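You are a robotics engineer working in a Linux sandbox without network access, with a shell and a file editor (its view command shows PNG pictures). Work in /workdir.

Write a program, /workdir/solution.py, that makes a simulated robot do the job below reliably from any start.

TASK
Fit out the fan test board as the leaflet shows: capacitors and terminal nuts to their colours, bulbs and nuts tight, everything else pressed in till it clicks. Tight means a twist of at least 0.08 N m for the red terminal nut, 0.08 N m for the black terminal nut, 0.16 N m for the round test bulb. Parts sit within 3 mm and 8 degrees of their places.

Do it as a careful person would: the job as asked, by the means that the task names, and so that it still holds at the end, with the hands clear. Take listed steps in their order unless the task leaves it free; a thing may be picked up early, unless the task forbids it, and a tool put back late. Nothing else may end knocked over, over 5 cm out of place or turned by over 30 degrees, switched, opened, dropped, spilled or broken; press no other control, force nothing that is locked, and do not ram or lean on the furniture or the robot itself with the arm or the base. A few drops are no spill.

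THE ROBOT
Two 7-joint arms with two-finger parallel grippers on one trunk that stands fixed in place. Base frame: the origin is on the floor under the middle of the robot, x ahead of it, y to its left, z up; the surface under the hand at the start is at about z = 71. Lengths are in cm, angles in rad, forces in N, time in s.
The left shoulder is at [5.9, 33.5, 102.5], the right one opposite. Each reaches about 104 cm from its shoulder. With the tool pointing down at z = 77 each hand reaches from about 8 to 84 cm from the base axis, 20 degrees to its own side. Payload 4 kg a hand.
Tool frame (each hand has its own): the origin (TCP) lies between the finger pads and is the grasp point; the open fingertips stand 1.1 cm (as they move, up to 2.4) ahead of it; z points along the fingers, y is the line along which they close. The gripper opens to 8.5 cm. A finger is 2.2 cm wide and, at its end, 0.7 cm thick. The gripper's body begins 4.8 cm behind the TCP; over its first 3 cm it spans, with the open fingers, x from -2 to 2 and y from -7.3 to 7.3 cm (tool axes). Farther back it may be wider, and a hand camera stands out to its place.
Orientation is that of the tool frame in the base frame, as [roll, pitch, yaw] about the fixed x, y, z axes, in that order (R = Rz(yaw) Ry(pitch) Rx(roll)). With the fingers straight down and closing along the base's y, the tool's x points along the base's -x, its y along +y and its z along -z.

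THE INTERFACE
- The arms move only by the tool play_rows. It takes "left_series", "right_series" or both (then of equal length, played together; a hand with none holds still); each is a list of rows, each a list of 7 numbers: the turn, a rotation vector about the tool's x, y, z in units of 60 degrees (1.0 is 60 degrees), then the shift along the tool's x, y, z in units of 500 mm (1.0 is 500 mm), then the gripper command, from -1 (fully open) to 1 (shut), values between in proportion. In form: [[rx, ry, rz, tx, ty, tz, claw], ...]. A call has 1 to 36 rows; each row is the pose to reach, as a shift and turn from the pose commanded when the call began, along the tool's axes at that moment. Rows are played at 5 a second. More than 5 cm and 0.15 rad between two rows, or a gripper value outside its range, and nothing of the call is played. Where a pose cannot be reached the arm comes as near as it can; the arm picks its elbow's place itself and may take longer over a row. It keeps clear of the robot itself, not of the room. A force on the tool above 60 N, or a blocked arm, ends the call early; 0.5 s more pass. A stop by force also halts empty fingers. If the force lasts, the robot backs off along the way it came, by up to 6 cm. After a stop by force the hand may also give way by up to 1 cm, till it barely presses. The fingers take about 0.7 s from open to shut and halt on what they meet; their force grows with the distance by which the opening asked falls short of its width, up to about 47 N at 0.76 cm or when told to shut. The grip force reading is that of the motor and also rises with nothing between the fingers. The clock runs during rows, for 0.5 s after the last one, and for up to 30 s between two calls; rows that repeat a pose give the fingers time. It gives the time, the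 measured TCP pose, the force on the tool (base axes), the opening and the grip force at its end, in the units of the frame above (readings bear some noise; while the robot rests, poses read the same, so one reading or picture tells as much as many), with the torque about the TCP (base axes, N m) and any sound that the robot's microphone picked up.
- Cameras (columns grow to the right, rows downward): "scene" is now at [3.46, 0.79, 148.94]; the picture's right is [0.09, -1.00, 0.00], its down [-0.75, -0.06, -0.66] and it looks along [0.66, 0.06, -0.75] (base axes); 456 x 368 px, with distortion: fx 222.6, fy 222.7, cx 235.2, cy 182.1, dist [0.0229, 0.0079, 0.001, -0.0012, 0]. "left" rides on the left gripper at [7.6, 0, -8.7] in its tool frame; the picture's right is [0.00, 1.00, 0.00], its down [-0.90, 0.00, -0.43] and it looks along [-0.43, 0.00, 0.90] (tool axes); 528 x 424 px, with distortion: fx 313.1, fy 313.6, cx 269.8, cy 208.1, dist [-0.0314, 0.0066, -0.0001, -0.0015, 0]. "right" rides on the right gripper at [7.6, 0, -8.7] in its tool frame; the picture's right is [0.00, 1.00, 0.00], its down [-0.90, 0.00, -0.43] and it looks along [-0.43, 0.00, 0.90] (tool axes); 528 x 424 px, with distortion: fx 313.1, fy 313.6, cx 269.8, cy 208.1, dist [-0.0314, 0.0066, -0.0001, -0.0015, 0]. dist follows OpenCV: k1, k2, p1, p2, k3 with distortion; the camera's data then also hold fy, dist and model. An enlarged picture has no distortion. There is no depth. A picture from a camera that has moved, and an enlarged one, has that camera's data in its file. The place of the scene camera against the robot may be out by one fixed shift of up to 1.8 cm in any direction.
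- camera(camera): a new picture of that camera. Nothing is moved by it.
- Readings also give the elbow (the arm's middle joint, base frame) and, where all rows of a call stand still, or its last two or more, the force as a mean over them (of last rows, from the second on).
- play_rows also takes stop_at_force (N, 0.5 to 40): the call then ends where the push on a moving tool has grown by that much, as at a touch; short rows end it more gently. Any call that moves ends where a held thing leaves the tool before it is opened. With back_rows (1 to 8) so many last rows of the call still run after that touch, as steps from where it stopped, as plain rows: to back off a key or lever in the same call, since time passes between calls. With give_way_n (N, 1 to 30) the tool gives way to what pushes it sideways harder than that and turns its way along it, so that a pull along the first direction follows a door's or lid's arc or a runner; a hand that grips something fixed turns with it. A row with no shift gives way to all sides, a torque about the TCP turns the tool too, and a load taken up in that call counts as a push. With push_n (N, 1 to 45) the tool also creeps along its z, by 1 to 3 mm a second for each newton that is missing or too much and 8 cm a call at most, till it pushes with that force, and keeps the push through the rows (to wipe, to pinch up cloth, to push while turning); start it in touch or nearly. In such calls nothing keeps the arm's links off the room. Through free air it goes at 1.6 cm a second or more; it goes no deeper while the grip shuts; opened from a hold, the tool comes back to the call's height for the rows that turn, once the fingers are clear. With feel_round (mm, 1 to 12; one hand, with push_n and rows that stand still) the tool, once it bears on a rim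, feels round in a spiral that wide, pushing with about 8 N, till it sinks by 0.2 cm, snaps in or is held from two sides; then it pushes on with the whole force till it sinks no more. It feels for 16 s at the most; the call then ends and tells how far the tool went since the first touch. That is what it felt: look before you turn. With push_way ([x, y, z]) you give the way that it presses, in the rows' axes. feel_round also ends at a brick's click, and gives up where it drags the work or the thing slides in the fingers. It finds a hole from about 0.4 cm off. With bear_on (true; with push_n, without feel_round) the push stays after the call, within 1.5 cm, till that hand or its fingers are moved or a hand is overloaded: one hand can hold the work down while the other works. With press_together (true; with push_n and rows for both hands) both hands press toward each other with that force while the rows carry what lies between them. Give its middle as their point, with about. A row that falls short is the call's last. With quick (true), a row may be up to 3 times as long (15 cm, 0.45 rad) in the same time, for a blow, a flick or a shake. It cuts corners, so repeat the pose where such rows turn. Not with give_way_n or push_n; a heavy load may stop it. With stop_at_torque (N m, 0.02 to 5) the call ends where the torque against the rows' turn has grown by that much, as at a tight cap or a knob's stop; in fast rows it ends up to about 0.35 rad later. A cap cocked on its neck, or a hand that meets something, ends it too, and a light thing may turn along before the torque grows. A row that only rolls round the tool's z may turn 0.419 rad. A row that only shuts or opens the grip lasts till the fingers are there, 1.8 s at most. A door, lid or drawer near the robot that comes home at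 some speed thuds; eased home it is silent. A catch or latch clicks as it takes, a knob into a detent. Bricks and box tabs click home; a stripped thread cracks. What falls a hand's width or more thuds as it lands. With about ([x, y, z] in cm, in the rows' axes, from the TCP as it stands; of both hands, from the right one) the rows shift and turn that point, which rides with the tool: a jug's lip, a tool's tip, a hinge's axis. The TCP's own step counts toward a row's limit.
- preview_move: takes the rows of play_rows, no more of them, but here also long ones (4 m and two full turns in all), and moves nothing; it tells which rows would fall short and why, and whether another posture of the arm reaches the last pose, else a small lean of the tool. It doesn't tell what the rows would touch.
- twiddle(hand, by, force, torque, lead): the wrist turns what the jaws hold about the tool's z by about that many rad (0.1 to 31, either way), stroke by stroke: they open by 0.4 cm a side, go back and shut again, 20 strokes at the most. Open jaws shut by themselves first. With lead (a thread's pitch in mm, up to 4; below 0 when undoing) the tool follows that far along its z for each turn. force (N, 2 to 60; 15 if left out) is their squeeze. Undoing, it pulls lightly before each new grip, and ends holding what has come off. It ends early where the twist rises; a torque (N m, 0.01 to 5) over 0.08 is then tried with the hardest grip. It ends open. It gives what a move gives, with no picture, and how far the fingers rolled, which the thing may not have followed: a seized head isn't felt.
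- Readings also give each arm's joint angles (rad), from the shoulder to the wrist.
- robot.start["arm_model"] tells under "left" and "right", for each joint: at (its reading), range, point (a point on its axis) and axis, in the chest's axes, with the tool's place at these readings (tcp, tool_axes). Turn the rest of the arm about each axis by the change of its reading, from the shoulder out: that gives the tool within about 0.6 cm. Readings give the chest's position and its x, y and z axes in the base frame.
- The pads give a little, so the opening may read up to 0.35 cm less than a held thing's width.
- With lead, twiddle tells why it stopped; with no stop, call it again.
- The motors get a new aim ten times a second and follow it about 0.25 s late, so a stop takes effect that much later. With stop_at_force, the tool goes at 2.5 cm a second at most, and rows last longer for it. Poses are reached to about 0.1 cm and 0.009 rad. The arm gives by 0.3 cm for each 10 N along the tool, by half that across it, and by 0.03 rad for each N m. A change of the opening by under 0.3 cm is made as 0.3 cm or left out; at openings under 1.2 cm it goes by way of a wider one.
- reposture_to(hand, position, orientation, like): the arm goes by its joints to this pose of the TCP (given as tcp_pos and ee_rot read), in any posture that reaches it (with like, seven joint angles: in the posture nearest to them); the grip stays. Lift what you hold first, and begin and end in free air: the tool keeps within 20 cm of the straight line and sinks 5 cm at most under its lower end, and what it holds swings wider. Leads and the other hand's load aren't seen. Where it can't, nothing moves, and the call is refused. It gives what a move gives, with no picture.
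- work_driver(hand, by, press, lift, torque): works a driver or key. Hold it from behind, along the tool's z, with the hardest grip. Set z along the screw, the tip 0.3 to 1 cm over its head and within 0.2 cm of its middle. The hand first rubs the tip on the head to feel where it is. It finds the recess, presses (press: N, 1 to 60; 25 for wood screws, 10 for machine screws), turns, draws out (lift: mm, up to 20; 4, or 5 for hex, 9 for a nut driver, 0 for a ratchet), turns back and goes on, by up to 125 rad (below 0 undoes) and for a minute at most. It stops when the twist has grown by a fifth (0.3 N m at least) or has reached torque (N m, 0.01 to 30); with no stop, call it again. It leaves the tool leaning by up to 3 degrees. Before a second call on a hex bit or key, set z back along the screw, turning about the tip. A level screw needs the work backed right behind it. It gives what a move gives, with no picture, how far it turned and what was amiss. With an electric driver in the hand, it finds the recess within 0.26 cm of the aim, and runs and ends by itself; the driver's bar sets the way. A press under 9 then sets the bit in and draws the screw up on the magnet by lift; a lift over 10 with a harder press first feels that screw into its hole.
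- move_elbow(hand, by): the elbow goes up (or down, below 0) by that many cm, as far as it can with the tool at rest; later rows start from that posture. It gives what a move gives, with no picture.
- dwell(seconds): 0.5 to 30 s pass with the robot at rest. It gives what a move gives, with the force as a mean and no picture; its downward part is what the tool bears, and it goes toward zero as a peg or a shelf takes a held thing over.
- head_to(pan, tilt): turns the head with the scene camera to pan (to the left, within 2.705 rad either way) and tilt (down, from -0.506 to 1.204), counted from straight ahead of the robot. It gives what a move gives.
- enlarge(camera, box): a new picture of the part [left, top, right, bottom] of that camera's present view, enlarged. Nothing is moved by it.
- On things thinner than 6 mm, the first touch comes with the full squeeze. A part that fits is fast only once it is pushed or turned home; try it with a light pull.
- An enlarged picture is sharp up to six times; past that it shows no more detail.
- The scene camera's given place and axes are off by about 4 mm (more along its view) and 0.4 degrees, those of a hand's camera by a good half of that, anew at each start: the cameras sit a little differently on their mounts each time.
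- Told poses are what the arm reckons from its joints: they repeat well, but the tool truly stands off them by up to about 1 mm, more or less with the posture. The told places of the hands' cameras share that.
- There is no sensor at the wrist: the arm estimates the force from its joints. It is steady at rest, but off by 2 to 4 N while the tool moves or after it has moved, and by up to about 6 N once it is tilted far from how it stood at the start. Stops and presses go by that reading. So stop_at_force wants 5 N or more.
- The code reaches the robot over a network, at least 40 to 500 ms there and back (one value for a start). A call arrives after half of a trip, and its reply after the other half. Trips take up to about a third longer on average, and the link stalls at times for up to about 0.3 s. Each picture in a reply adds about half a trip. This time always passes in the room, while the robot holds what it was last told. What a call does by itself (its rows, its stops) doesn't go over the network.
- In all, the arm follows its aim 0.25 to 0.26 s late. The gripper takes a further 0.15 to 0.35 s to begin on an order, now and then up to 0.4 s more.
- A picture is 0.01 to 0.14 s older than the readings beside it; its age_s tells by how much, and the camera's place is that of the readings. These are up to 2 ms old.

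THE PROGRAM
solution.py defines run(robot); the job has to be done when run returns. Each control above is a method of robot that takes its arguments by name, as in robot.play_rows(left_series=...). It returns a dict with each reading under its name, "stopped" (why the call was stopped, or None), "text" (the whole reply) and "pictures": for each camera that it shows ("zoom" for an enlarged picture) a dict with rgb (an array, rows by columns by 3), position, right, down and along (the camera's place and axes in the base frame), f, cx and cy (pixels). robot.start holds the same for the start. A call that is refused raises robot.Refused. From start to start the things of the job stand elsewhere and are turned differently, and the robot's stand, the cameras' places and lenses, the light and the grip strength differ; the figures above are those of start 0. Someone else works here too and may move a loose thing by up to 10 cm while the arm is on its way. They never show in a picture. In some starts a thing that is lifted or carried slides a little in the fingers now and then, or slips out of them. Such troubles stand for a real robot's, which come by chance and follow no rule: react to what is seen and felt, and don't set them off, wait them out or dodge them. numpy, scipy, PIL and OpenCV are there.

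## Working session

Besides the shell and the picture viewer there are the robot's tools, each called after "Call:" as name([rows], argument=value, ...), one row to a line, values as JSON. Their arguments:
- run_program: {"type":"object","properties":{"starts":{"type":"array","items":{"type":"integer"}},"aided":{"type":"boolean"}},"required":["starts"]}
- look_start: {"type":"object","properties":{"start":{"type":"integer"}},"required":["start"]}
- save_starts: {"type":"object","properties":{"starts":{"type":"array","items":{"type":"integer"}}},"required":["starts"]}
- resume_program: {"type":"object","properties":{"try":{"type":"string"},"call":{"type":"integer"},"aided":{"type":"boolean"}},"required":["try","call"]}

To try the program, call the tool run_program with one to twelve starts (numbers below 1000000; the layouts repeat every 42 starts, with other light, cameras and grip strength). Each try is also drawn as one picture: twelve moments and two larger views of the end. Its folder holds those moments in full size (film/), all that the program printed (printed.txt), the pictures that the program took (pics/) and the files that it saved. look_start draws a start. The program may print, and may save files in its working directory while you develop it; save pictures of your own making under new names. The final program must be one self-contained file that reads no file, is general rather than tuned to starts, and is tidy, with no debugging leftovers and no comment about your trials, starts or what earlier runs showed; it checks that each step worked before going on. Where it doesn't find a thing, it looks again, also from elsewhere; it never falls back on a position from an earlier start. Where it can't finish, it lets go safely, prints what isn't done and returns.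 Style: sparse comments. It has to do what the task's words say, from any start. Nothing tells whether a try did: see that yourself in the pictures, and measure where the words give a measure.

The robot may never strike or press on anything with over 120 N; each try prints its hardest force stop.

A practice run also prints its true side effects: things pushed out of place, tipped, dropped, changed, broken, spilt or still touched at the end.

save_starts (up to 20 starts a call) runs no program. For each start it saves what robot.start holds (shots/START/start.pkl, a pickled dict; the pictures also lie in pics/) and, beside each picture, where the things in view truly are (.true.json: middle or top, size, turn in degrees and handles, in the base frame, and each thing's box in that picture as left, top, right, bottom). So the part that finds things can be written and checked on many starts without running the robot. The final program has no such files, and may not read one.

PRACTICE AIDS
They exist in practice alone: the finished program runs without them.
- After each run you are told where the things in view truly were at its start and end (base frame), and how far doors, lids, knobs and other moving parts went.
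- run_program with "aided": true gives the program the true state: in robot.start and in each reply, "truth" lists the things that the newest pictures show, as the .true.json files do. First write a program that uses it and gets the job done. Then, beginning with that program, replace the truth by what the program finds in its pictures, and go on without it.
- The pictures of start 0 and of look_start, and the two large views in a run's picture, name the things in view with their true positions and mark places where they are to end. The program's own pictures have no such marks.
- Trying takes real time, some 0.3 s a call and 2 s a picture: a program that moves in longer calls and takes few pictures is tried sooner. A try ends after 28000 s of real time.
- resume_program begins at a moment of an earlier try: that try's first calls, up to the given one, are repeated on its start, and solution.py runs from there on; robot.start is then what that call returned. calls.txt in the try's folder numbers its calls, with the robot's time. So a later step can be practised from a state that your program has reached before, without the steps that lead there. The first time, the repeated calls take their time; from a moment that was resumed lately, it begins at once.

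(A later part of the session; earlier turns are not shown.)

```bash
cd /workdir && cat dev/e_bench.py
```

```text
# ---------------------------------------------------------------- what stands where

class Part:
    """One of the twenty parts. T is its pose while it lies loose, bay its pose on the board once it is fitted,
    and faith how much speaks for which of its ends is which."""

    def __init__(self, kind):
        self.kind, self.shape = kind, kind.shape
        self.T = self.bay = self.last_seen = None
        self.held, self.astray, self.setbacks, self.bad_holds = False, False, 0, []
        self.faith = 0.0

    @property
    def centre(self):
        return apply(self.T, self.shape.middle)

    def lose(self):
        self.last_seen, self.T, self.bay = self.centre, None, None
        self.held, self.astray, self.setbacks = False, True, self.setbacks + 1


def leaflet_shape():
    """The room that the leaflet and its stand take up behind the board."""
    s = Shape()
    s._hull(np.array([(x, y, z) for y in (-25.1, 17.5) for x, z in ((20, -4.5), (20, -3.9), (34.7, 22.8), (42, -4.5))]))
    return s.finish()


LEAFLET = leaflet_shape()


def overlap(kind, T, things):
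    """The share of the part's core that lies inside other things."""
    P = apply(T, kind.core)
    inside = np.zeros(len(P), bool)
    for shape, U in things:
        if np.linalg.norm(apply(U, shape.middle) - P[0]) < shape.reach + 2 * kind.shape.reach:
            inside |= shape.distance(apply(inv(U), P)) < -0.1
    return inside.mean()


class Bench:
    """The board, the two mats and the parts, as last seen."""

    def __init__(self, jobs):
        self.jobs, self.parts = jobs, [Part(job.kind) for job in jobs]
        self.board = self.origin = None
        self.mats = {}

    @property
    def table(self):
        return self.board[2, 3] - BOARD_HEIGHT

    def loose(self):
        return [p for p in self.parts if p.T is not None and p.bay is None and not p.held]

    def things(self, *skip):
        return [(BOARD, self.board), (LEAFLET, self.origin), *[(MATS[side], T) for side, T in self.mats.items()],
                *[(p.shape, self.board @ p.bay) for p in self.parts if p.bay is not None and p not in skip],
                *[(p.shape, p.T) for p in self.loose() if p not in skip]]

    def grounds(self, centre, radius, on_board):
        """Free points of the table, the mats and perhaps the plate around a spot, grouped by how a part leans there."""
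        P = grid([*centre[:2], self.table], radius, 0.25)
        x, y, _ = apply(inv(self.origin), P).T
        P = P[(x > -23) & (y > -50) & ((x < 20) | (np.abs(y + 3.8) > 21))]
        over = (np.abs(apply(inv(self.board), P)[:, :2]) < (11.3, 16.3)).all(1)
        P[over, 2] = self.board[2, 3]
        P = P if on_board else P[~over]
        for shape, T in self.things():
            if shape.reach < 5:
                near = np.nonzero(np.linalg.norm(P - apply(T, shape.middle), axis=1) < shape.reach)[0]
                P = np.delete(P, near[shape.distance(apply(inv(T), P[near] + 1.1 * EZ)) < 0], 0)
        slopes = []
        for T in self.mats.values():
            beyond = apply(inv(T), P)[:, [0, 1, 0, 1]] * (1, 1, -1, -1) - np.tile(MAT_SIZE, 2) / 2
            for k, out in enumerate((EX, EY, -EX, -EY)):
                edge = (beyond.argmax(1) == k) & (np.abs(beyond[:, k] - 0.5) < 1.2) & (P[:, 2] < T[2, 3])
                slopes.append((about(T[:3, :3] @ np.cross(EZ, out), 18 * DEG),
                               P[edge] + np.outer(MAT_HEIGHT - 0.33 * beyond[edge, k], EZ)))
            P[:, 2] = np.maximum(P[:, 2], T[2, 3] * (beyond.max(1) < 0.2))
        return [(UPRIGHT, P), *slopes]

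    def places(self, kind, grounds, fallen):
        places = [(rest, *ground) for rest in (kind.rests if fallen else kind.usual) for ground in grounds]
        mat = self.mats.get("right" if kind.name == "lens" else "left")
        if kind.in_holder and mat is not None:
            height, play = kind.in_holder + kind.shape.low[2], 1.25 * (kind.name == "link")
            spots = [grid(apply(mat, np.array([*at, height])), play, 0.25) for at in HOLDERS[kind.name]]
            places.append((UPRIGHT, UPRIGHT, np.vstack(spots)))
        for job in self.jobs:
            if fallen and job.kind is kind and not job.part:
                heights = np.arange(0, job.depth + 0.3, 0.25) + kind.shape.low[2]
                places.append((UPRIGHT, UPRIGHT, apply(self.board @ job.seat, np.outer(heights, EZ))))
        return places

    def is_seated(self, kind, T):
        return any(job.takes(kind, T, self.board) for job in self.jobs if not job.part)

    def settle(self, kind, T, views, others, rough=True):
        """Fits a guess to the pictures that show it; gives its score and its pose."""
        top = apply(T, kind.shape.middle)[None] + 0.5 * EZ
        views = [v for v in views if v.clear(top, [(BOARD, self.board)] * int(top[0, 2] < self.board[2, 3]))[0]]
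        if len(views) < 2:
            return None, T
        if rough:
            T = fit(kind.shape, T, views, (0.45, 0.35, 0.25), belief((1, 1, 0.1), (0.025, 0.025, 0.3)), others, 3)
        T = fit(kind.shape, T, views, (0.3, 0.2, 0.15, 0.1), belief((1, 1, 0.4), (0.15, 0.15, 0.3)), others, 2)
        return judge(kind.shape, T, views, others, kind.colour), T

    def sort_out(self, views, centre, radius, wanted, fallen):
        """Checks the parts that the pictures should show, then seeks the missing ones of the wanted kinds."""
        for part in self.loose():
            score, T = self.settle(part.kind, part.T, views, self.things(part), False)
            if score is not None:
                part.last_seen, part.T = part.centre, T if score > SURE else None
        missing = [p for p in self.parts if p.T is None and p.bay is None and not p.held and p.kind.name in wanted]
        if not missing:
            return
        cues, known, found = [Cues(v, 1.0) for v in views], self.things(), []
        grounds = self.grounds(centre, radius, fallen)
        for kind in dict.fromkeys(p.kind for p in missing):
            count = sum(p.kind is kind for p in missing)
            tries = guesses(kind, self.places(kind, grounds, fallen), cues, 8 + 5 * count + 6 * fallen)
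            found += [(*self.settle(kind, T, views, known), kind) for T in tries]
        found = [(score * (0.8 if T[2, 2] < -0.9 else 0.55 if self.is_seated(kind, T) else 1), T, kind)
                 for score, T, kind in found if score]
        while missing and found:
            found.sort(key=first_of)
            score, T, kind = found.pop()
            if score < DOUBTFUL:
                break
            part = next((p for p in missing if p.kind is kind), None)
            others = self.things()[int(self.is_seated(kind, T)):]
            if part and overlap(kind, T, others) < (0.25 if kind.name == "bulb" else 0.1):
                part.T, part.faith = T, 0.5 if fallen else 1.5
                missing.remove(part)
                part.score = score  #D
        self.left_over = found  #D
        for part in self.loose():
            part.T = self.settle(part.kind, part.T, views, self.things(part), False)[1]
            for view in views if part.kind.family == "capacitor" else ():
                part.T = right_way_round(part, part.T, view, self.things(part))


SURE, DOUBTFUL = 0.3, 0.22
CLOSE_UP = (0.2, 0.14, 0.1, 0.07, 0.05)


def close_fit(shape, T, view, others, info, wide=()):
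    return fit(shape, T, [view], wide + CLOSE_UP, info, others, play=0.005)


def end_over_end(T, length):
    return T @ pose(about(EY, np.pi), length * EZ)


def end_vote(kind, T, view, others):
    """How much the colour of a capacitor's visible end speaks for this pose; below zero it speaks against it."""
    ends = (0, -1), (kind.shape.high[2], 1)
    facing, z, out = max((unit(view.eye - apply(T, z * EZ)) @ T[:3, 2] * out, z, out) for z, out in ends)
    disc, rim = (apply(T, r * yaws(18)[:, 0] + z * EZ) for r in (0.5, 1.1))
    disc = disc[view.clear(disc, in_line(kind.shape, T, view, others))]
    if facing < 0.22 or len(disc) < 8:
        return 0.0
    colour = np.median(view.colours(disc), 0) + 10
    if kind.name.startswith("white"):  # the metal end can glare, so a bright end proves little
        return out * np.clip(5 - 8 * colour.mean() / np.percentile(view.colours(rim).mean(1) + 10, 70), -1, 3)
    hue = np.array(PALETTE[COLOURS[kind.colour]][:2])
    return out * np.clip(4 - 8 * np.log(colour[:2] / colour[1:]) @ hue / (hue @ hue), -3, 3)


def right_way_round(part, T, view, others):
    """The pose, turned end over end once the pictures taken so far speak against it."""
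    shape = part.shape
    if part.kind.family == "capacitor":
        other, vote = end_over_end(T, shape.high[2]), end_vote(part.kind, T, view, others)
    elif part.kind.family == "rocker":
        tries = [close_fit(shape, end_over_end(T, z), view, others, belief(0.2, 0.02)) for z in (2.6, shape.high[2])]
        other = max(tries, key=lambda U: support(shape, U, view, others))
        vote = np.clip((support(shape, T, view, others) - support(shape, other, view, others)) / 2, -3, 3)
    else:
        return T
    faith = min(part.faith + vote, 4)
    part.faith = abs(faith)
    if faith < 0 or vote < 0: note('  FAITH', part.kind.name, faith, vote)  #D
    return T if faith >= 0 else other


# Per reason for doubt: the margin by which a slid pose has to fit better (0: none is sought), what a turn in the
# fingers costs for each rad, and how many degrees it may come to.
DOUBTS = {None: (0, 20, 0), "new": (6, 20, 8), "touched": (0, 6, 0), "failed": (2.5, 4, 35),
          "slid": (0.5, 20, 35), "knocked": (0.5, 5, 35), "swung": (0.5, 3, 122)}


def fit_held(kind, expected, tool, width, view, others, doubt):
    """The pose of a held part: one of the expected, of which the first is the likeliest, unless it has slid."""
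    shape, axes, by_globe = kind.shape, tool[:3, :3], kind.name == "bulb" and width > 3.6
    margin, stiffness, widest = DOUBTS[doubt]
    tight = belief((0.1, 0.06, 0.15), (0.015, 0.025, 0.015), axes)
    loose = belief((0.4, 0.06, 0.4), (0.015, 0.01 if by_globe else 0.25, 0.015), axes)
    core = apply(inv(tool) @ expected[0], kind.core)
    outside = np.maximum(np.abs(core[:, 0]) - 1.1, core[:, 2] - fingertip(width)).clip(0)
    pivot = tool @ pose(None, core[outside < outside.min() + 0.1].mean(0))

    def rank(T):
        turned = min(kind.differ(T, U)[1] for U in expected)
        too_far = max(0, turned - (widest + 4) * DEG) if margin else 0
        return support(shape, T, view, others) - stiffness * turned - 60 * too_far

    stayed = [close_fit(shape, T, view, others, tight) for T in expected]
    best = stayed[np.argmax([rank(T) - 1.5 * k for k, T in enumerate(stayed)])]
    RATIO[:] = [rank(T) for T in stayed]  #D
    if margin:
        swings = [0] if by_globe else np.linspace(-widest, widest, 1 + 2 * int(np.ceil(widest / 17.5)))
        shifts = [(0, 0, 0), *(0.6 * about(EY, np.arange(0, 360, 45 if by_globe else 90) * DEG)[:, 0])]
        tries = [pivot @ pose(about(EY, a * DEG), d) @ inv(pivot) @ expected[0] for a in swings for d in shifts]
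        tries = sorted((fit(shape, T, [view], (0.45, 0.3, 0.2), loose, others, 2, 0.005) for T in tries), key=rank)
        slid = max((close_fit(shape, T, view, others, loose) for T in tries[-7:] + expected), key=rank)
        RATIO.append(rank(slid))  #D
        best = slid if rank(slid) > rank(best) + np.clip(rank(best) + 1.5, 0.5, margin) else best
    return point_bulb(shape, best, axes[:, 1], view, others) if by_globe else best


def point_bulb(shape, T, closing, view, others):
    """Swings a bulb about its globe to where the picture shows its base, unless that is hidden."""
    globe, across = apply(T, shape.globe[1]), np.cross(closing, T[:3, 2])
    if angle(view.eye - globe, T[:3, 2]) < 46 * DEG or not view.clear(apply(T, EZ[None]), others)[0]:
        return T
    swings = [(a, 0) for a in np.arange(-39, 40, 1.5)]
    swings += itertools.product(range(-39, 40, 3), (-12, -8, -4, 4, 8, 12))
    tries = [pose(turn((a * closing + b * across) * DEG), globe) @ moved(T, -globe) for a, b in swings]
    scores = np.array([support(shape, U, view, others, 0.25, 0.08) for U in tries])
    return tries[(scores - np.abs(swings) @ (0.08, 0.12)).argmax()]


RATIO = []  #D
```

```bash
cd /workdir && cat dev/d_arm.py
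```

```text
# ---------------------------------------------------------------- arms

class Setback(Exception):
    """A step did not work; the part is to be tried afresh."""


class Missing(Setback):
    """A part is nowhere to be seen."""


def zyz(R):
    return (np.arctan2(R[..., 1, 2], R[..., 0, 2]), np.arccos(R[..., 2, 2].clip(-1, 1)),
            np.arctan2(R[..., 2, 1], -R[..., 2, 0]))


class Linkage:
    """Closed-form kinematics of one arm, taken as ball, hinge and ball."""

    SWIVELS = np.radians([0, 12, 24, 36, 48, 60, 72])

    def __init__(self, model, chest):
        points, axes = np.array(model["point"]), np.array(model["axis"])
        self.shoulder = np.array([*points[0, :2], points[1, 2]]) + chest
        self.side = np.sign(self.shoulder[1])
        self.upper, self.fore = np.linalg.norm(points[3] - points[1]), np.linalg.norm(points[5] - points[3])
        self.hand = np.linalg.norm(model["tcp"] - points[5])
        self.limits = np.array(model["range"])[:, 1]
        R, self.signs = np.eye(3), []
        for k, (axis, q) in enumerate(zip(axes, model["at"])):
            self.signs.append(np.sign((R.T @ axis)[1 if k % 2 else 2]))
            R = turn(unit(axis) * q) @ R
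        self.signs = np.array(self.signs)
        self.mount = R.T @ np.array(model["tool_axes"]).T

    def forward(self, q):
        """The tool's pose, the elbow and the wrist."""
        R, frames = np.eye(3), []
        for k in range(7):
            R = R @ about(EY if k % 2 else EZ, q[..., k] * self.signs[k])
            frames.append(R)
        elbow = self.shoulder + frames[2][..., 2] * self.upper
        wrist = elbow + frames[4][..., 2] * self.fore
        return pose(R @ self.mount, wrist + R[..., 2] * self.hand), elbow, wrist

    def is_usual(self, q):
        """Whether the joints stand as solve would have them: the wrist not folded over, the shoulder not wound up."""
        return q[5] * self.signs[5] > -0.7 and q[1] * self.signs[1] > -0.3 and np.all(np.abs(q[[0, 2]]) < 2.9)

    def is_steady(self, T):
        """For each tool pose, whether the wrist keeps clear of where it would flip round."""
        q, strain = self.solve(T)
        return (strain < 0.85) & (q[:, 5] * self.signs[5] > 0.5)

    def solve(self, T):
        """For each tool pose, the easiest joint angles and their strain; 1 or more is out of reach."""
        T = np.asarray(T).reshape(-1, 1, 4, 4)
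        line = T[..., :3, 3] - T[..., :3, 2] * self.hand - self.shoulder
        length = np.linalg.norm(line, axis=-1, keepdims=True)
        span, line = length.clip(20, self.upper + self.fore - 0.01), line / length
        up = unit(EZ - line * line[..., 2:])
        out = np.cos(self.SWIVELS)[:, None] * up + np.sin(self.SWIVELS)[:, None] * self.side * np.cross(up, line)
        cos = (self.upper ** 2 + span ** 2 - self.fore ** 2) / (2 * self.upper * span)
        u = line * cos + out * np.sqrt(1 - cos ** 2)
        f, n = unit(line * span - u * self.upper), np.cross(out, line)
        U, F = (np.stack([np.cross(n, a), n, a], -1) for a in (u, f))
        q = np.stack([*zyz(U), np.arccos((u * f).sum(-1).clip(-1, 1)),
                      *zyz(np.swapaxes(F, -1, -2) @ T[..., :3, :3] @ self.mount.T)], -1) * self.signs
        room = self.limits - np.abs(q)
        strain = np.max([(length[..., 0] - self.upper - self.fore + 5.5) / 4 + 0 * room[..., 0],
                         (0.45 - room[..., 5]) / 0.35, (0.6 - np.abs(q[..., 5])) / 0.35, (0.4 - room[..., 3]) / 0.3,
                         (0.65 - room[..., 6]) / 0.45, (0.65 - room[..., 4]) / 0.4, (0.5 - room[..., 1]) / 0.4,
                         (0.35 - np.abs(q[..., 1])) / 0.25], 0).clip(0)
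        best = (strain + 0.5 * (self.SWIVELS - 0.1) ** 2).argmin(1)
        rows = np.arange(len(q))
        return q[rows, best], strain[rows, best]


FINGERS_DOWN = np.diag([1.0, -1, -1])
ROW_SHIFT, ROW_TURN = 4.0, 0.13


def line_to(start, goal, step=ROW_SHIFT):
    length, turned = gap(start, goal)
    n = int(max(length / step, turned / ROW_TURN)) + 1
    return [between(start, goal, k / n) for k in range(1, n + 1)]


class Arm:
    """An arm with its gripper and its camera. Part and grasp tell what it holds, and how; sight is the picture
    that the grasp was measured in, and doubt what has happened since."""

    def __init__(self, robot, side, readings):
        self.robot, self.side, self.readings = robot, side, readings
        self.link = Linkage(robot.start["arm_model"][side], np.array(robot.start["chest position"]))
        self.lens = robot.start["pictures"][side]
        self.mount, self.balance = inv(self.T) @ told_pose(self.lens), np.ones(3)
        self.rest = pose(FINGERS_DOWN, (36, 48 * self.link.side, 102))
        self.opening = 8.5
        self.part = self.grasp = self.planned = self.sight = self.doubt = None

    def reading(self, name):
        return np.array(self.readings[f"{self.side}_{name}"])

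    @property
    def T(self):
        return pose(Rotation.from_euler("xyz", self.reading("ee_rot")).as_matrix(), self.reading("tcp_pos"))

    @property
    def width(self):
        return float(self.reading("gripper_width"))

    @property
    def roll_left(self):
        """How much farther the wrist can safely roll clockwise."""
        return self.link.limits[6] - 0.3 - self.reading("joint angles")[6] * self.link.signs[6]

    @property
    def load(self):
        """The pose of the held part."""
        return self.T @ inv(self.grasp.G)

    @property
    def pinches(self):
        return self.width > max(0.5, self.opening + 0.15, self.grasp.width - 1.3)

    @property
    def blind(self):
        return hand_shape(round(self.width, 1)), self.T

    def call(self, control, **arguments):
        try:
            reply = getattr(self.robot, control)(**arguments)
        except self.robot.Refused as refusal:
            note('REFUSED', control, refusal)  #D
            raise Setback(f"{control} was refused: {refusal}") from None
        self.readings.update(reply)
        called(self, control, arguments, reply)  #D
        self.readings["clicked"] |= any(sound in str(reply.get("heard")) for sound in ("snap", "click"))
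        if self.part and (not self.pinches or "left the tool" in str(reply["stopped"])):
            raise Setback(f"the {self.part.kind.name} slipped")
        return reply

    def play(self, poses, **options):
        """Takes the tool through the poses; gives why it did not get to the end, or None."""
        for k in range(0, len(poses), 36):
            steps = inv(self.T) @ np.array(poses[k:k + 36])
            rows = np.c_[rotvec(steps[:, :3, :3]) / (60 * DEG), steps[:, :3, 3] / 50,
                         np.full(len(steps), 1 - min(self.opening, 8.5) / 4.25)]
            reply = self.call("play_rows", **{self.side + "_series": rows.tolist()}, **options)
            if reply["stopped"] or any("out of reach" in key for key in reply):
                return reply["stopped"] or "out of reach"
        return None

    def move(self, goal, step=ROW_SHIFT, **options):
        return self.play(line_to(self.T, goal, step), **options)

    def creep(self, goal, step=0.5, force=8):
        """Goes straight to the goal or till it touches something; tells whether it got there."""
        return not self.move(goal, step, stop_at_force=force) or gap(self.T, goal)[0] < 0.25

    def grip(self, opening):
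        self.opening = opening
        self.play([self.T])

    def push(self, force, poses, **options):
        """Goes through the poses while pressing straight down."""
        return self.play(poses, push_n=force, push_way=(-self.T[2, :3]).tolist(), **options)

    def press(self, force):
        """Presses on the spot, giving way sideways so that nothing gets cocked."""
        self.push(force, [self.T] * 8, give_way_n=3)

    def is_held_down(self):
        """Pulls lightly; tells whether what is in the fingers stayed where it is."""
        low = self.T
        self.move(moved(low, 0.5 * EZ), 0.15)
        note('  PULL rose', self.T[2, 3] - low[2, 3], self.reading('contact_force'))  #D
        if self.T[2, 3] - low[2, 3] > 0.22:
            return False
        self.move(moved(self.T, -0.4 * EZ), 0.2)
        return True

    def cloud(self):
        clouds = [hand_cloud(round(2 * w) / 2, 0.0) for w in (self.width, self.width if self.part else self.opening)]
        if self.part:
            clouds.append(apply(inv(self.grasp.G), self.part.shape.points))
        return np.float32(np.vstack(clouds))

    def path(self, goal, relief):
        """Poses along which the joints turn evenly, raised so as to pass over everything."""
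        start, share = self.T, np.linspace(0, 1, 61)
        joints = self.reading("joint angles")
        swept = self.link.forward(joints + share[:, None] * (self.link.solve(goal)[0][0] - joints))[0]
        first, last = inv(swept[0]) @ start, inv(swept[-1]) @ goal
        P = np.array([T @ between(first, last, t) for T, t in zip(swept, share)])
        run = np.cumsum([0] + [np.dot(gap(A, B), (1, 12)) for A, B in zip(P, P[1:])])
        least = P[:, 2, 3] + relief.lift(P, self.cloud())
        P[:, 2, 3] = np.maximum(P[:, 2, 3], ((least - 1e3 * (least < P[:, 2, 3] + 1e-3))
                                             - 0.7 * (np.abs(run - run[:, None]) - 1).clip(0)).max(1))
        rows = np.cumsum([0] + [max(np.divide(gap(A, B), (ROW_SHIFT, ROW_TURN))) + 1e-6 for A, B in zip(P, P[1:])])
        marks = np.interp(np.linspace(0, rows[-1], int(rows[-1]) + 2), rows, np.arange(len(P)) * (1 - 1e-9))
        poses = [between(P[int(m)], P[int(m) + 1], m % 1) for m in marks]
        if gap(start, P[0])[0] > 0.3:
            poses = line_to(start, P[0], 3) + poses
        return poses + line_to(P[-1], goal, 2)

    def travel(self, goal, relief):
        """Goes to the goal through free air; tells whether it got there."""
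        for attempt in range(3):
            if attempt == 2 or not self.link.is_usual(self.reading("joint angles")):
                self.unwind(goal, relief)
            why = self.play(self.path(goal, relief))
            if why and why != "out of reach":
                raise Setback(f"the {self.side} arm was stopped on its way: {why}")
            if np.all(np.less(gap(self.T, goal), (0.6, 0.04))):
                return True
        return False

    def unwind(self, goal, relief):
        """Changes, well above the bench, to the posture that suits the goal."""
        def aloft(T):
            return moved(T, EZ * relief.lift(T, self.cloud(), 9))

        self.move(aloft(self.T))
        self.move(aloft(moved(self.T, (self.rest - self.T)[:3, 3] * 0.5)))
        goal = aloft(goal)
        with contextlib.suppress(self.robot.Refused):
            self.readings.update(self.robot.reposture_to(
                hand=self.side, position=goal[:3, 3].tolist(), like=self.link.solve(goal)[0][0].tolist(),
                orientation=Rotation.from_matrix(goal[:3, :3]).as_euler("xyz").tolist()))
        note('UNWIND', self.side, gap(self.T, goal), self.reading('joint angles'), self.link.solve(goal))  #D

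    def rise(self, relief):
        """Goes straight up till the hand and its load are above whatever is near."""
        lift = relief.lift(self.T, self.cloud(), 0.5)
        if lift > 0.2:
            self.move(moved(self.T, EZ * lift), 1.5)

    def park(self, relief):
        if gap(self.T, self.rest)[0] > 3:
            self.travel(self.rest, relief)

    def viewpoint(self, eye, target, relief, roll=0):
        """A tool pose with the camera at or near eye and the target well clear of the fingers in its picture."""
        eyes = eye + np.outer(np.arange(0, 25, 4), unit((self.link.shoulder - eye) * (1, 1, 0)))
        R = np.array([swing(EZ, target - e) for e in eyes])[:, None] @ yaws(10) @ swing([0, -0.25, 1], EZ)
        tools = (pose(R, eyes[:, None]) @ inv(self.mount)).reshape(-1, 4, 4)
        strain = self.link.solve(tools)[1]
        turned = np.arccos((tools[:, :3, 0] @ about(EZ, roll * DEG)[:, 0]).clip(-1, 1))
        cost = 2 * strain + 10 * (strain > 0.85) + turned + 0.5 * np.repeat(np.arange(len(eyes)), 36)
        handy = np.argsort(cost)[:40]
        lift = relief.lift(tools[handy], self.cloud())
        k = (cost[handy] + 0.5 * lift).argmin()
        return moved(tools[handy[k]], EZ * lift[k])

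    def view(self, centre=None, radius=0.0, blinds=()):
        """A picture from the hand: all of it, or an enlarged one of what lies within radius of centre."""
        if centre is None:
            picture = self.call("camera", camera=self.side)["pictures"][self.side]
        else:
            x, y, depth = apply(inv(self.T @ self.mount), centre)
            scale, size = self.lens["f"] / max(depth, 1), np.array(self.lens["rgb"].shape[1::-1])
            half = size * np.clip(radius * scale / size[1], 1 / 12, 1 / 2)
            middle = np.clip((x * scale + self.lens["cx"], y * scale + self.lens["cy"]), half, size - half)
            box = [int(v) for v in (*(middle - half), *(middle + half))]
            picture = self.call("enlarge", camera=self.side, box=box)["pictures"]["zoom"]
        return View(picture, self.T @ self.mount, self.balance, [self.blind, *blinds])
```

```bash
cd /workdir && cat dev/f_plan.py
```

```text
# ---------------------------------------------------------------- grasps and routes

@functools.lru_cache(None)
def hand_cloud(width, slack):
    """Points on the hand when its fingers stand slack off a part of this width; the coarsest come first."""
    corners, rest = [], []
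    boxes = hand_boxes(width + 2 * slack)
    for k, (size, centre, R) in enumerate(boxes + hand_boxes(width)[0:12:6]):
        finger, pad = k < 12 or k >= len(boxes), k % 6 < 2 and k < 12 or k >= len(boxes)
        half = size / 2 + (0 if pad else 0.15 if finger else 0.5)
        counts = np.ceil(2 * half / (0.45 if pad else 1.1 if finger else 2.6)).astype(int) + 1
        steps = np.array(list(itertools.product(*[np.linspace(-1, 1, n) for n in counts])))
        outer = (np.abs(steps) == 1).sum(1)
        P = centre + steps * half @ R.T
        shown = (P[:, 2] > -21) & (P[:, 2] > -0.5 if k >= len(boxes) else True)
        corners.append(P[shown & (outer == 3)])
        rest.append(P[shown & (outer < 3) & (outer >= (2 if finger else 1))])
    return np.float32(np.vstack(corners + rest))


def hand_distance(width, P):
    """How far the points, given in the tool frame, keep from the hand."""
    P = np.float32(P)
    P[..., 1] = np.abs(P[..., 1])
    return np.min([(np.abs((P - np.float32(c)) @ np.float32(R)) - np.float32(size / 2)).max(-1).min(-1)
                   for size, c, R in hand_boxes(width)[6:]], 0)


class Relief:
    """A height map of the bench, also grown sideways by some margins."""

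    CELL, SIZE = 0.1, np.array([800, 1300])
    MARGINS = ((0.1, 0.12, np.inf), (0.3, 0.2, 1.2), (0.55, 0.25, 0.35))

    def __init__(self, bench, *skip):
        self.corner = bench.origin[:2, 3] - (32, 62)
        self.top = np.full(self.SIZE, bench.table, np.float32)
        for shape, T in bench.things(*skip):
            for planes, corners in zip(shape.hulls, shape.corners):
                V, n = (apply(T, corners)[:, :2] - self.corner) / self.CELL, planes[:, :3] @ T[:3, :3].T
                low, high = (np.int32(v).clip(0, self.SIZE - 1) for v in (V.min(0), V.max(0) + 2))
                x, y = (self.corner[k] + self.CELL * np.arange(low[k], high[k]) - T[k, 3] for k in (0, 1))
                roof, floor = np.full((2, len(x), len(y)), 999.0) * [[[1]], [[-1]]]
                for (a, b, c), d in zip(n, planes[:, 3]):
                    z = T[2, 3] - (a * x[:, None] + b * y + d) / (c if abs(c) > 1e-4 else 1e-4)
                    np.minimum(roof, z, roof) if c > -1e-4 else np.maximum(floor, z, floor)
                cells = self.top[low[0]:high[0], low[1]:high[1]]
                np.maximum(cells, np.where(roof >= floor, roof, 0), cells, casting="unsafe")
        self.layers = [cv2.dilate(self.top, self.brush(r)) for r, _, _ in self.MARGINS]
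        self.wide = cv2.dilate(self.top, np.ones((31, 31), np.uint8))

    def brush(self, radius):
        return cv2.getStructuringElement(cv2.MORPH_ELLIPSE, (2 * round(radius / self.CELL) + 1,) * 2)

    def relax(self, by):
        """Lets the fingers brush against things, for a part that cannot be had otherwise."""
        self.layers[0] = cv2.erode(self.top, self.brush(by)) - 0.5 * by

    def cells(self, P):
        i, j = (np.int32((P[..., k] - np.float32(self.corner[k])) / self.CELL + 0.5).clip(0, self.SIZE[k] - 1)
                for k in (0, 1))
        return i * int(self.SIZE[1]) + j

    def crowding(self, T, cloud):
        """The cost of how near the cloud comes to things at each pose; infinite if it touches."""
        cost = np.zeros(len(T))
        for k in range(0, len(T), 400):
            P = apply(np.float32(T[k:k + 400]), cloud)
            cells = self.cells(P)
            for layer, (_, above, price) in reversed(list(zip(self.layers, self.MARGINS))):
                cost[k:k + 400][(P[..., 2] < layer.take(cells) + above).any(1)] = price
        return cost

    def lift(self, T, cloud, room=1.5):
        """How far each pose has to rise to pass over everything with room to spare."""
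        P = apply(np.float32(T), cloud)
        return (self.wide.take(self.cells(P)) + room - P[..., 2]).max(-1).clip(0)


class Grasps:
    """Tool poses in a part's frame, with the width between the pads and how poor each hold is."""

    def __init__(self, G, width, flaw):
        self.G, self.width, self.flaw = (np.array(a, float) for a in (G, width, flaw))

    def __getitem__(self, k):
        return Grasps(self.G[k], self.width[k], self.flaw[k])

    def __len__(self):
        return len(self.G)


# Per pair of faces: closing axis, width, height of their middle, half extents, least share under the pads, flaw.
JAWS = {"rocker": [(EX, 4.0, 1.3, (0, 1.05, 1.25), 0, 0), (EY, 2.2, 1.3, (1.95, 0, 1.25), 0, 0),
                   (EZ, 3.1, 1.55, (1.0, 0.8, 0), 0.6, 2.5)],
        "regulator": [(EX, 4.0, 1.3, (0, 2.15, 1.25), 0, 0), (EY, 4.4, 1.3, (1.95, 0, 1.25), 0, 0)],
        "knob": [(EY, 2.54, 0.85, (0, 0, 0.75), 0.5, 0), (EZ, 1.8, 0.9, (0.8, 0.8, 0), 0.5, 1)],
        "lens": [(EY, 1.7, 1.5, (0, 0, 0.5), 0.6, 0), (EY, 1.2, 0.5, (0, 0, 0.4), 0.6, 0.3),
                 (EZ, 2.6, 1.3, (0.3, 0.3, 0), 0.8, 2.5)],
        "capacitor": [(EY, 2.4, 2.2, (0, 0, 2.2), 0.2, 0), (EZ, 4.6, 2.3, (0.8, 0.8, 0), 0.6, 1)],
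        "fuse": [(EX, 4.6, 0.7, (0, 0.7, 0.4), 0.6, 0), (EY, 2.0, 0.7, (2.0, 0, 0.4), 0.3, 0),
                 (EY, 1.2, 1.75, (1.4, 0, 0.35), 0.45, 0.6), (EZ, 3.5, 0.65, (1.1, 0.3, 0), 0.8, 3.5)],
        "link": [(EX, 3.2, 1.1, (0, 0.45, 0.85), 0.45, 0), (EY, 1.4, 1.1, (1.35, 0, 0.85), 0.25, 0),
                 (EZ, 3.5, 0.45, (1.0, 0.3, 0), 0.9, 3.5)],
        "nut": [(EY, 2.44, 0.8, (0, 0, 0.8), 0.45, 0), (EZ, 1.6, 0.8, (0.8, 0.8, 0), 0.5, 1)],
        "bulb": [(EY, 4.5, 5.35, (0.7, 0, 0.7), 1, 0), (EY, 2.6, 1.4, (0, 0, 0.9), 0.6, 0),
                 *[(about(EX, a * DEG) @ EY, 4.5, 5.35, (0.4, 0, 0.4), 1, 2) for a in (-35, -18, 18, 35)]]}


@functools.lru_cache(None)
def grasps_of(family):
    shape, found = next(k.shape for k in KINDS.values() if k.family == family), []
    for axis, width, height, half, least, flaw in JAWS[family]:
        patch = np.unique(np.array(list(itertools.product(np.linspace(-1, 1, 13), repeat=3))) * half, axis=0)
        tip, own = fingertip(width), []
        fingers = np.array(list(itertools.product(np.linspace(-1.2, 1.2, 9), (width / 2, -width / 2),
                                                  tip + 0.1 - np.arange(0, 4, 0.3))))
        fingers = np.vstack([fingers, hand_cloud(width, 0.0)[:120]])
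        for a in np.arange(0, 360, 15) * DEG:
            R = frame(about(axis, a) @ (-EZ if axis is EX else np.cross(axis, EX)), axis)
            u, _, v = (patch @ R).T
            for depth, aside in itertools.product((0.35, 0.6, 0.85, 1.1, 1.4, 1.8, 2.3), np.arange(-3, 4) * 0.45):
                within = np.abs(u - aside) < 1.06
                front = v[within].min(initial=9) + depth
                under = within & (v < front)
                if under.mean() >= max(least, 0.01) and front < v.max() + 0.9:
                    G = pose(R, height * EZ + R @ (aside, 0, front - tip))
                    if shape.distance(apply(G, fingers)).min() > -0.04:
                        off = 0.3 * abs(u[under].mean() - aside) + 0.1 * abs(aside) + 0.15 / (front - v[under].mean())
                        own.append((G, np.hypot(u[under].std(), v[under].std()), off + 1.2 * (depth < 0.5)))
        firmest = min(0.7, max(o[1] for o in own))
        found += [(G, width, flaw + off + 2 * max(0, 1 - firm / firmest) ** 2) for G, firm, off in own]
    return Grasps(*zip(*found))


def single(grasp):
    return Grasps([grasp.G], [grasp.width], [grasp.flaw])


class Step:
    """A move with a part: what to do, by which arm, with which grasp, where; and the cost of its whole route."""

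    def __init__(self, cost=np.inf, action=None, arm=None, grasp=None, T=None, slack=0.5):
        self.cost, self.arm, self.grasp, self.T, self.slack = cost, arm, grasp, T, slack
        self.action = action if np.isfinite(cost) else None

    def __lt__(self, other):
        return self.cost < other.cost


GAZE = np.array([-0.43, 0, 0.903])
HANDOVER, SET_DOWN = 2.2, 2.6


def straight_up(T):
    """The way out from between a tool's fingers that is nearest to upward."""
    y = T[..., :3, 1]
    return unit(EZ - y * y[..., 2:])


def hold_costs(arm, relief, poses, grasps, lean=50, care=1.0, slacks=(0.5, 0.3, 0.17)):
    """The cost of each grasp on the part at each pose, and the slack that the fingers may have there."""
    T = poses[:, None] @ grasps.G
    tilt, slant = np.arccos(-T[..., 2, 2].clip(-1, 1)) / DEG, np.arccos(-(T[..., 2, :3] @ GAZE).clip(-1, 1)) / DEG
    awkward = 0.6 * (tilt / 40) ** 2 + 0.5 * ((slant - 40).clip(0) / 25) ** 2
    cost = grasps.flaw + care * awkward + 4 * T[..., 2, 1] ** 2
    cost[(tilt > lean) | (np.abs(T[..., 2, 1]) > 0.55)] = np.inf
    slack, use = np.zeros(cost.shape), np.isfinite(cost)
    if use.any():
        strain = arm.link.solve(T[use])[1]
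        cost[use] += np.where(strain < 0.85, 1.3 * strain ** 2, np.inf)
    for width in np.unique(grasps.width):
        use = np.isfinite(cost) & (grasps.width == width)
        U, crowd, room = T[use], np.full(use.sum(), np.inf), np.zeros(use.sum())
        for k, s in enumerate(slacks):
            cloud, todo = hand_cloud(width, s), np.nonzero(crowd > 0.7 * k * k)[0]
            todo = todo[np.isfinite(relief.crowding(U[todo], cloud[:160]))]
            price = relief.crowding(U[todo], cloud) + 0.7 * k * k
            aslant = np.abs(U[todo, 2, 1]) > 0.1
            above = U[todo[aslant]]
            above[:, :3, 3] += 1.2 * straight_up(above)
            price[aslant] += relief.crowding(above, cloud)
            better = price < crowd[todo]
            crowd[todo[better]], room[todo[better]] = price[better], s
        cost[use] += crowd
        slack[use] = room
    return cost, slack


def relay(kind, givers, giving, takers, taking):
    """The cheapest way to pass the part between two hands: the cost, the giver's index and the taker's grasp."""
    twins = kind.twins[::6] if kind.round else kind.twins
    i, j = (np.argsort(c)[:n][np.isfinite(np.sort(c)[:n])] for c, n in ((giving, 90), (taking, 90)))
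    i, j, k = (a.ravel() for a in np.meshgrid(i, j, np.arange(len(twins))))
    offset = inv(givers.G[i]) @ twins[k] @ takers.G[j]
    apart = np.arccos(offset[:, 2, 2].clip(-1, 1)) / DEG
    bound = giving[i] + taking[j] + HANDOVER + ((apart - 115) / 70) ** 2
    order = np.array([n for n in np.argsort(bound) if apart[n] > 74], int)
    best = np.inf, None, None
    for batch in np.split(order, np.arange(250, len(order), 250)):
        if not len(batch) or bound[batch[0]] > best[0] - 0.1:
            break
        for a, b in set(zip(givers.width[i[batch]], takers.width[j[batch]])):
            n, cloud = batch[(givers.width[i[batch]] == a) & (takers.width[j[batch]] == b)], hand_cloud(b, 0.45)
            n = n[hand_distance(a, apply(offset[n], cloud[:160])) > 0.2][:40]
            if len(n):
                room = np.minimum(hand_distance(a, apply(offset[n], cloud)),
                                  hand_distance(a + 0.8, apply(offset[n], hand_cloud(b, 0.0))) + 0.1)
                cost = np.where(room > 0.2, bound[n] + 3 * (0.6 - room).clip(0), np.inf)
                m = n[cost.argmin()]
                if cost.min() < best[0]:
                    best = cost.min(), i[m], Grasps(twins[k[m]] @ takers.G[j[m]], b, takers.flaw[j[m]])
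    return best


class Planner:
    """Finds the cheapest route for a part: straight in, through the other hand, or by way of a free spot."""

    def __init__(self, arms, bench, part, job, *without):
        self.arms, self.bench, self.part, self.kind, self.job = arms, bench, part, part.kind, job
        self.relief, self.grasps, self.ends = Relief(bench, part, *without), grasps_of(part.kind.family), {}
        self.here = next((arm.T for arm in arms if arm.part is part), part.T)[:3, 3]
        for bad in part.bad_holds:
            alike = (self.grasps.width == bad.width) & (np.abs(self.grasps.G[:, 2, 2] - bad.G[2, 2]) < 0.25)
            self.grasps = Grasps(self.grasps.G, self.grasps.width, self.grasps.flaw + 0.7 * alike)

    def other(self, arm):
        return self.arms[self.arms[0] is arm]

    def seating(self, arm, grasps):
        """The cost of fitting the part with each grasp, and the best of the poses that come to the same."""
        poses, family = self.bench.board @ self.job.seat @ self.kind.twins, self.kind.family
        cost = hold_costs(arm, self.relief, poses, grasps, 9 if family == "nut" else 47, 2.0, (0.35,))[0]
        pinch = grasps.G[:, :3, 3] + grasps.G[:, :3, 2] * (fingertip(grasps.width) - 0.7)[:, None]
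        cost += grasps.flaw + 0.8 * np.linalg.norm(pinch[:, :2], axis=1)
        if family == "bulb":  # the camera has to see the base past the globe
            eye = unit(apply(grasps.G, arm.mount[None, :3, 3])[:, 0] - self.kind.shape.globe[1])
            cost += 0.1 * (54 - np.arccos(eye[:, 2]) / DEG).clip(0, 25)
        if family in ("nut", "bulb"):
            use = np.isfinite(cost)
            cost[use] += np.where(arm.link.is_steady((poses[:, None] @ grasps.G)[use]), 0, np.inf)
            ahead = np.mean([np.roll(cost, k, 0).clip(None, 12) for k in range(7)], 0)
            cost = np.where(np.isfinite(np.roll(cost, 3, 0)), (cost + ahead) / 2, np.inf)
        return cost.min(0), poses[cost.argmin(0)]

    def spots(self):
        """Points of the table and the mats, and what it costs that they are uneven, hemmed in or out of the way."""
        relief, top = self.relief, self.relief.top
        spots = apply(self.bench.origin, np.array([(x, y, 0) for x in np.arange(-18, 9) for y in np.arange(-44, 45)]))
        steps = cv2.morphologyEx(top, cv2.MORPH_GRADIENT, np.ones((3, 3), np.uint8))
        level, room = (cv2.distanceTransform(np.uint8(free), cv2.DIST_L2, 5).take(relief.cells(spots)) * relief.CELL
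                       for free in (steps < 0.2, top < self.bench.table + 1.2))
        spots[:, 2] = top.take(relief.cells(spots))
        return spots, (5 * (self.kind.shape.reach + 0.5 - level).clip(0) - room.clip(0, 6.5) + 20 * (room == 0)
                       + 0.2 * (np.abs(spots[:, 0] - 53) - 10).clip(0))

    def clearing(self, between_arms=False):
        """A level spot with room around it: near the part, or where both arms reach it."""
        spots, cost = self.spots
        far = 0.2 * np.abs(spots[:, 1]) if between_arms else 0.06 * np.linalg.norm(spots - self.here, axis=1)
        return spots[(cost + far).argmin()]

    def resting(self, rest, spot):
        """The part in this rest on the spot, in twelve turns."""
        R, shape = yaws(30) @ rest, self.kind.shape
        return pose(R, spot + EZ * ((shape.middle - shape.points) @ rest[2]).max() - R @ shape.middle)

    def seat_costs(self):
        return {arm: self.seating(arm, self.grasps)[0] for arm in self.arms}

    def stands(self):
        """Where the part may be stood upright, and the cost of going on from there."""
        plate = apply(self.bench.board, np.array([-6.8, -2.5, 0]))
        is_free = np.ptp(self.relief.top.take(self.relief.cells(grid(plate, self.kind.shape.reach + 0.7, 0.15)))) < 0.1
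        spots = plate if is_free else self.clearing(), self.clearing(True)
        poses = np.vstack([self.resting(UPRIGHT, spot) for spot in spots])
        onward = np.full(len(poses), np.inf)
        for arm in self.arms:
            good = np.argsort(self.seat_costs[arm])[:40]
            cost = hold_costs(arm, self.relief, poses, self.grasps[good], slacks=(0.5,))[0] + self.seat_costs[arm][good]
            onward = np.minimum(onward, cost.min(1))
        onward = onward.reshape(2, -1, 1 if self.kind.round else 6)
        return poses, SET_DOWN + (onward.min(1, keepdims=True) + np.zeros(onward.shape) + [[[0]], [[0.6]]]).ravel()

    def standing(self, arm, grasps):
        if self.kind.family not in ("rocker", "regulator", "knob", "capacitor", "nut"):
            return np.full(len(grasps), np.inf), np.zeros((len(grasps), 4, 4))
        poses, onward = self.stands
        cost = hold_costs(arm, self.relief, poses, grasps, 47, 1.5, (0.5,))[0] + onward[:, None]
        return cost.min(0), poses[cost.argmin(0)]

    def ending(self, arm):
        """For each grasp, the cost of going on without another handover."""
        if arm not in self.ends:
            cost = self.seat_costs[arm].copy()
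            if cost.min() > SET_DOWN + self.seat_costs[self.other(arm)].min() - 1:
                firm = np.nonzero(self.grasps.flaw < 0.8)[0]
                cost[firm] = np.minimum(cost[firm], self.standing(arm, self.grasps[firm])[0])
            self.ends[arm] = cost
        return self.ends[arm]

    def onward(self, arm, grasps, costs):
        """Of these grasps at these costs, the one with the cheapest route: its index and the step that follows."""
        other = self.other(arm)
        cost, poses = self.seating(arm, grasps)
        k = (cost + costs).argmin()
        best = Step(cost[k] + costs[k], "insert", arm, grasps[k], poses[k]), k
        if best[0].cost > costs.min() + SET_DOWN + 0.5:
            cost, poses = self.standing(arm, grasps)
            k = (cost + costs).argmin()
            best = min(best, (Step(cost[k] + costs[k], "set down", arm, grasps[k], poses[k]), k))
        if best[0].cost > costs.min() + HANDOVER + 0.5:
            cost, k, taken = relay(self.kind, grasps, costs, self.grasps, self.ending(other))
            best = min(best, (Step(cost, "hand over", other, taken), k))
        if best[0].cost > costs.min() + 2 * HANDOVER + self.ending(arm).min() + 1.5:
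            level = np.round(self.grasps.G[:, 2, 2], 2)
            middle = [np.where((level == z) & (self.grasps.width == w), self.grasps.flaw, np.inf).argmin()
                      for z in (1, 0.87, 0.5, 0) for w in np.unique(self.grasps.width)]
            for m in set(middle):
                between_hands = self.grasps[[m]]
                cost, k, taken = relay(self.kind, grasps, costs, between_hands, between_hands.flaw)
                if cost + HANDOVER < best[0].cost:
                    cost = relay(self.kind, between_hands, np.array([cost]), self.grasps, self.ending(arm))[0]
                    best = min(best, (Step(cost, "hand over", other, taken), k))
        return best

    def picks(self, arm, T):
        """The ways for an arm to take the part where it lies."""
        if self.kind.round and abs(T[2, 2]) < 0.995:
            T = pose(frame(T[:3, 2], np.cross(EZ, T[:3, 2])), T[:3, 3])
        poses = T @ self.kind.twins
        cost, slack = hold_costs(arm, self.relief, poses, self.grasps)
        twin = cost.argmin(0)
        cost, slack = cost.min(0), slack[twin, np.arange(len(twin))]
        use = np.argsort(cost)[:min(150, np.isfinite(cost).sum())]
        return self.grasps[use], cost[use], poses[twin[use]], slack[use]

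    def from_rest(self, T):
        best = Step()
        for arm in self.arms:
            grasps, costs, poses, slack = self.picks(arm, T)
            if len(costs) and costs.min() < best.cost:
                step, k = self.onward(arm, grasps, costs)
                if step < best:
                    best = Step(step.cost, "pick", arm, grasps[k], poses[k], slack[k])
        return best

    def from_hand(self, arm):
        """The next step with the held part; a grasp that is nearly as planned goes on as planned."""
        step = self.onward(arm, single(arm.grasp), np.zeros(1))[0]
        if np.all(np.less(gap(arm.grasp.G, arm.planned.G), (0.35, 0.12))):
            planned = self.onward(arm, single(arm.planned), np.full(1, 1.5))[0] if step.cost > HANDOVER else step
            step = min(step, planned)
        return step

    def aside(self, arm, grasp):
        """How to put the part down out of the way, in whichever rest is easiest."""
        poses, spot = [], self.clearing(self.part.setbacks % 2 == 1)
        for rest in self.kind.rests:
            spun = rest @ yaws(5 if self.kind.round else 180)
            poses.append(self.resting(spun[(spun[:, 2] @ grasp.G[:3, 2]).argmin()], spot))
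        if self.kind.name == "bulb":
            holders = [self.bench.mats["left"] @ shift(*at, self.kind.in_holder) for at in HOLDERS["bulb"]]
            poses += [T @ self.kind.twins for T in holders
                      if self.relief.top.take(self.relief.cells(T[:3, 3])) < T[2, 3] + 3]
        poses = np.vstack(poses)
        cost = hold_costs(arm, self.relief, poses, single(grasp), 60, slacks=(0.5,))[0][:, 0]
        return Step(cost.min(), "set down", arm, grasp, poses[cost.argmin()])

    def to_clearing(self):
        """How to take the part only to put it down elsewhere."""
        best = Step()
        for arm in self.arms:
            grasps, costs, poses, slack = self.picks(arm, self.part.T)
            for k in range(min(5, len(costs))):
                cost = costs[k] + self.aside(arm, grasps[k]).cost
                best = min(best, Step(cost, "shift", arm, grasps[k], poses[k], slack[k]))
        return best

    def nudge(self):
        """A push with shut fingers that slides the part free: the arm, where the tool starts, and its way."""
        T, shape, crowded = self.part.T, self.kind.shape, Relief(self.bench)
        skin, tip = apply(T, shape.skin[:, :3]), Grasps([shift(z=-fingertip(0))], [0], [0])
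        best = np.inf, None, None, None

        def caught(way):
            return (skin[:, 2] < self.relief.top.take(self.relief.cells(skin + way)) - 0.25).sum()

        for heading, arm in itertools.product(yaws(22.5), self.arms):
            leans = about(unit(np.cross(self.part.centre - arm.link.shoulder, EZ)), np.array([0, 20, 35]) * DEG)
            R = (leans[:, None] @ heading @ yaws(90) @ FINGERS_DOWN).reshape(-1, 3, 3)
            places = np.array(list(itertools.product(-np.arange(1, 5, 0.25), (0, -0.6, 0.6), (-0.45, 0.1))))
            starts = pose(R, (self.part.centre + places @ heading.T)[:, None]).reshape(-1, 4, 4)
            cost = hold_costs(arm, crowded, starts, tip, slacks=(0.0,))[0][:, 0]
            cost += np.repeat(np.abs(places) @ (1, 1, 0) + places[:, 2], len(R))
            start = starts[cost.argmin()] @ tip.G[0]
            for far in (1.0, 2.0, 3.2):
                ways = np.outer(np.arange(0.2, far + 0.3, 0.2), heading[:, 0])
                if (cost.min() > best[0] or not np.isfinite(cost.min()) or max(map(caught, ways)) > caught(0) + 1
                        or np.isinf(self.relief.crowding(pose(None, ways) @ start, hand_cloud(0, 0.0))).any()):
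                    break
                after = min(self.picks(a, moved(T, far * heading[:, 0]))[1].min(initial=8) for a in self.arms)
                best = min(best, (cost.min() + after + 0.3 * far, arm, start, ways[-1]), key=first_of)
        return best[1:]

    def meeting(self, giver, held, taker, taken):
        """Where to hold the part so that the other hand can take it."""
        zs = held.G[:3, 2], taken.G[:3, 2]
        own = frame(zs[0] - zs[1], zs[0] + zs[1] + 1e-3 * held.G[:3, 0])
        lines = [about(EZ, a * DEG) @ about(EX, b * DEG) @ EY * -giver.link.side
                 for a in (-30, 0, 30) for b in (-20, 0, 20)]
        R = (np.array([frame(line, -EZ) for line in lines])[:, None] @ yaws(20)).reshape(-1, 3, 3) @ own.T
        R = R[np.maximum(R[:, 2] @ zs[0], R[:, 2] @ zs[1]) < 0.15]
        spots = apply(self.bench.origin, np.array([(x, y, 4) for x in (-9, -2) for y in (-23, -11, 0, 11, 23)]))
        T = pose(R, spots[:, None] - R @ self.kind.shape.middle).reshape(-1, 4, 4)
        hands = (giver, held, (0, 7)), (taker, taken, (0, 13))

        def strain(T):
            worst = np.array([arm.link.solve(T @ g.G @ shift(z=-back))[1] for arm, g, backs in hands for back in backs])
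            return np.where(worst.max(0) < 0.85, (worst ** 2).sum(0), np.inf)

        T = T[np.argsort(strain(T))[:200]]
        T[:, 2, 3] += np.max([self.relief.lift(T @ g.G @ shift(z=-back), hand_cloud(float(g.width), 0.5))
                              for _, g, backs in hands for back in backs], 0)
        centre = apply(T, self.kind.shape.middle[None])[:, 0]
        below = self.relief.top.take(self.relief.cells(centre))
        cost = strain(T) + 0.06 * (centre[:, 2] - below) + 0.4 * (below > self.bench.table + 3)
        return T[cost.argmin()] if np.isfinite(cost.min()) else None


def centred(width, z, tilts):
    """Tool poses that pinch a part's axis at height z from above, leaning by each of the tilts."""
    R = about(EY, np.array(tilts) * DEG) @ FINGERS_DOWN
    return Grasps(pose(R, z * EZ - R[:, :, 2] * (fingertip(width) - 1.1)), np.full(len(R), width), np.zeros(len(R)))


TURNING = {"nut": centred(2.48, 1.4, [0]), "bulb": centred(4.5, 5.35, [0, 15, -15, 30, -30, 45, -45])}


def strokes(arm, relief, T, grasps):
    """The handiest stroke that screws in a part standing at T: its cost, its grasp, and its first and last turn."""
    poses = T @ pose(about(EZ, -np.arange(24) * 15 * DEG))
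    cost, best = hold_costs(arm, relief, poses, grasps, 47, 1.0, (0.35,))[0], (np.inf, None, 0, 0)
    for k in range(len(grasps)):
        wrist = arm.link.solve(poses @ grasps.G[k])[0][:, 6]
        cost[~arm.link.is_steady(poses @ grasps.G[k]), k] = np.inf
        for first in range(24):
            run = (first + np.arange(21)) % 24
            fine = np.isfinite(cost[run, k]) & (np.abs(np.diff(wrist[run], prepend=wrist[first])) < 1)
            for n in range(3, np.argmin([*fine, False]) + 1):
                price = cost[run[:n], k].max() + 14 / n
                if price < best[0]:
                    best = price, grasps[k], -first * 15 * DEG, -(first + n - 1) * 15 * DEG
    return best


class Job:
    """A place on the board and its kind of part.

    The heights are those of the part's foot: when it is home, when it meets the rim, how far below the rim it has
    surely entered, and how far above home it has surely been caught. A thread has a pitch, and a run in rad."""

    def __init__(self, name, x, y, home, rim, entry, catch, pitch=0.0, run=0.0):
        self.kind, self.seat, self.pitch, self.run = KINDS[name], shift(x, y, home), pitch, run
        self.depth, self.entry, self.catch = rim - home, entry, catch
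        self.part, self.done, self.proud, self.turned = None, False, 0.0, 0.0

    def takes(self, kind, T, board):
        """Whether a part at this pose stands in this place."""
        T = inv(board @ self.seat) @ T
        return kind is self.kind and np.hypot(*T[:2, 3]) < 0.6 and -0.6 < T[2, 3] < self.depth + 0.6 and T[2, 2] > 0.9

    def receive(self, part, board):
        self.proud, self.turned = float(np.clip((inv(board @ self.seat) @ part.T)[2, 3], 0, self.depth)), 0.0
        self.part, part.bay, part.held = part, self.seat, False

    def __str__(self):
        return f"{self.kind.name} at ({self.seat[0, 3]:.1f}, {self.seat[1, 3]:.1f}) on the board"


def jobs():
    """The steps of the leaflet, in order."""
    return [*[Job("rocker", 0, y, -1.1, 0, 0.3, -0.1) for y in BAYS],
            Job("regulator", 0, 11.2, -1.1, 0, 0.3, -0.1),
            Job("knob", 0, 11.2, 1.6, 2.7, 0.5, -0.3),
            Job("lens", 0, 5, -1.0, 0, 0.45, -0.3),
            *[Job(c + " capacitor", ROW, y, 0.1, 1.4, 0.5, 0.0) for c, y in zip(RING_COLOURS, BAYS)],
            *[Job("fuse", -ROW, y, 1.4, 2.5, 0.3, 0.1) for y in FUSE_BAYS],
            *[Job("link", -ROW, y, 0.25, 1.3, 0.5, -0.3) for y in BAYS[:2]],
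            *[Job(c + " nut", -ROW, y, 0.55, 1.8, 0.3, 0.35, 0.12, 35) for c, y in TERMINALS.items()],
            *[Job("bulb", ROW, y, 0.8, 2.95, 0.85, 0.35, 0.36, 17) for y in SOCKETS]]
```

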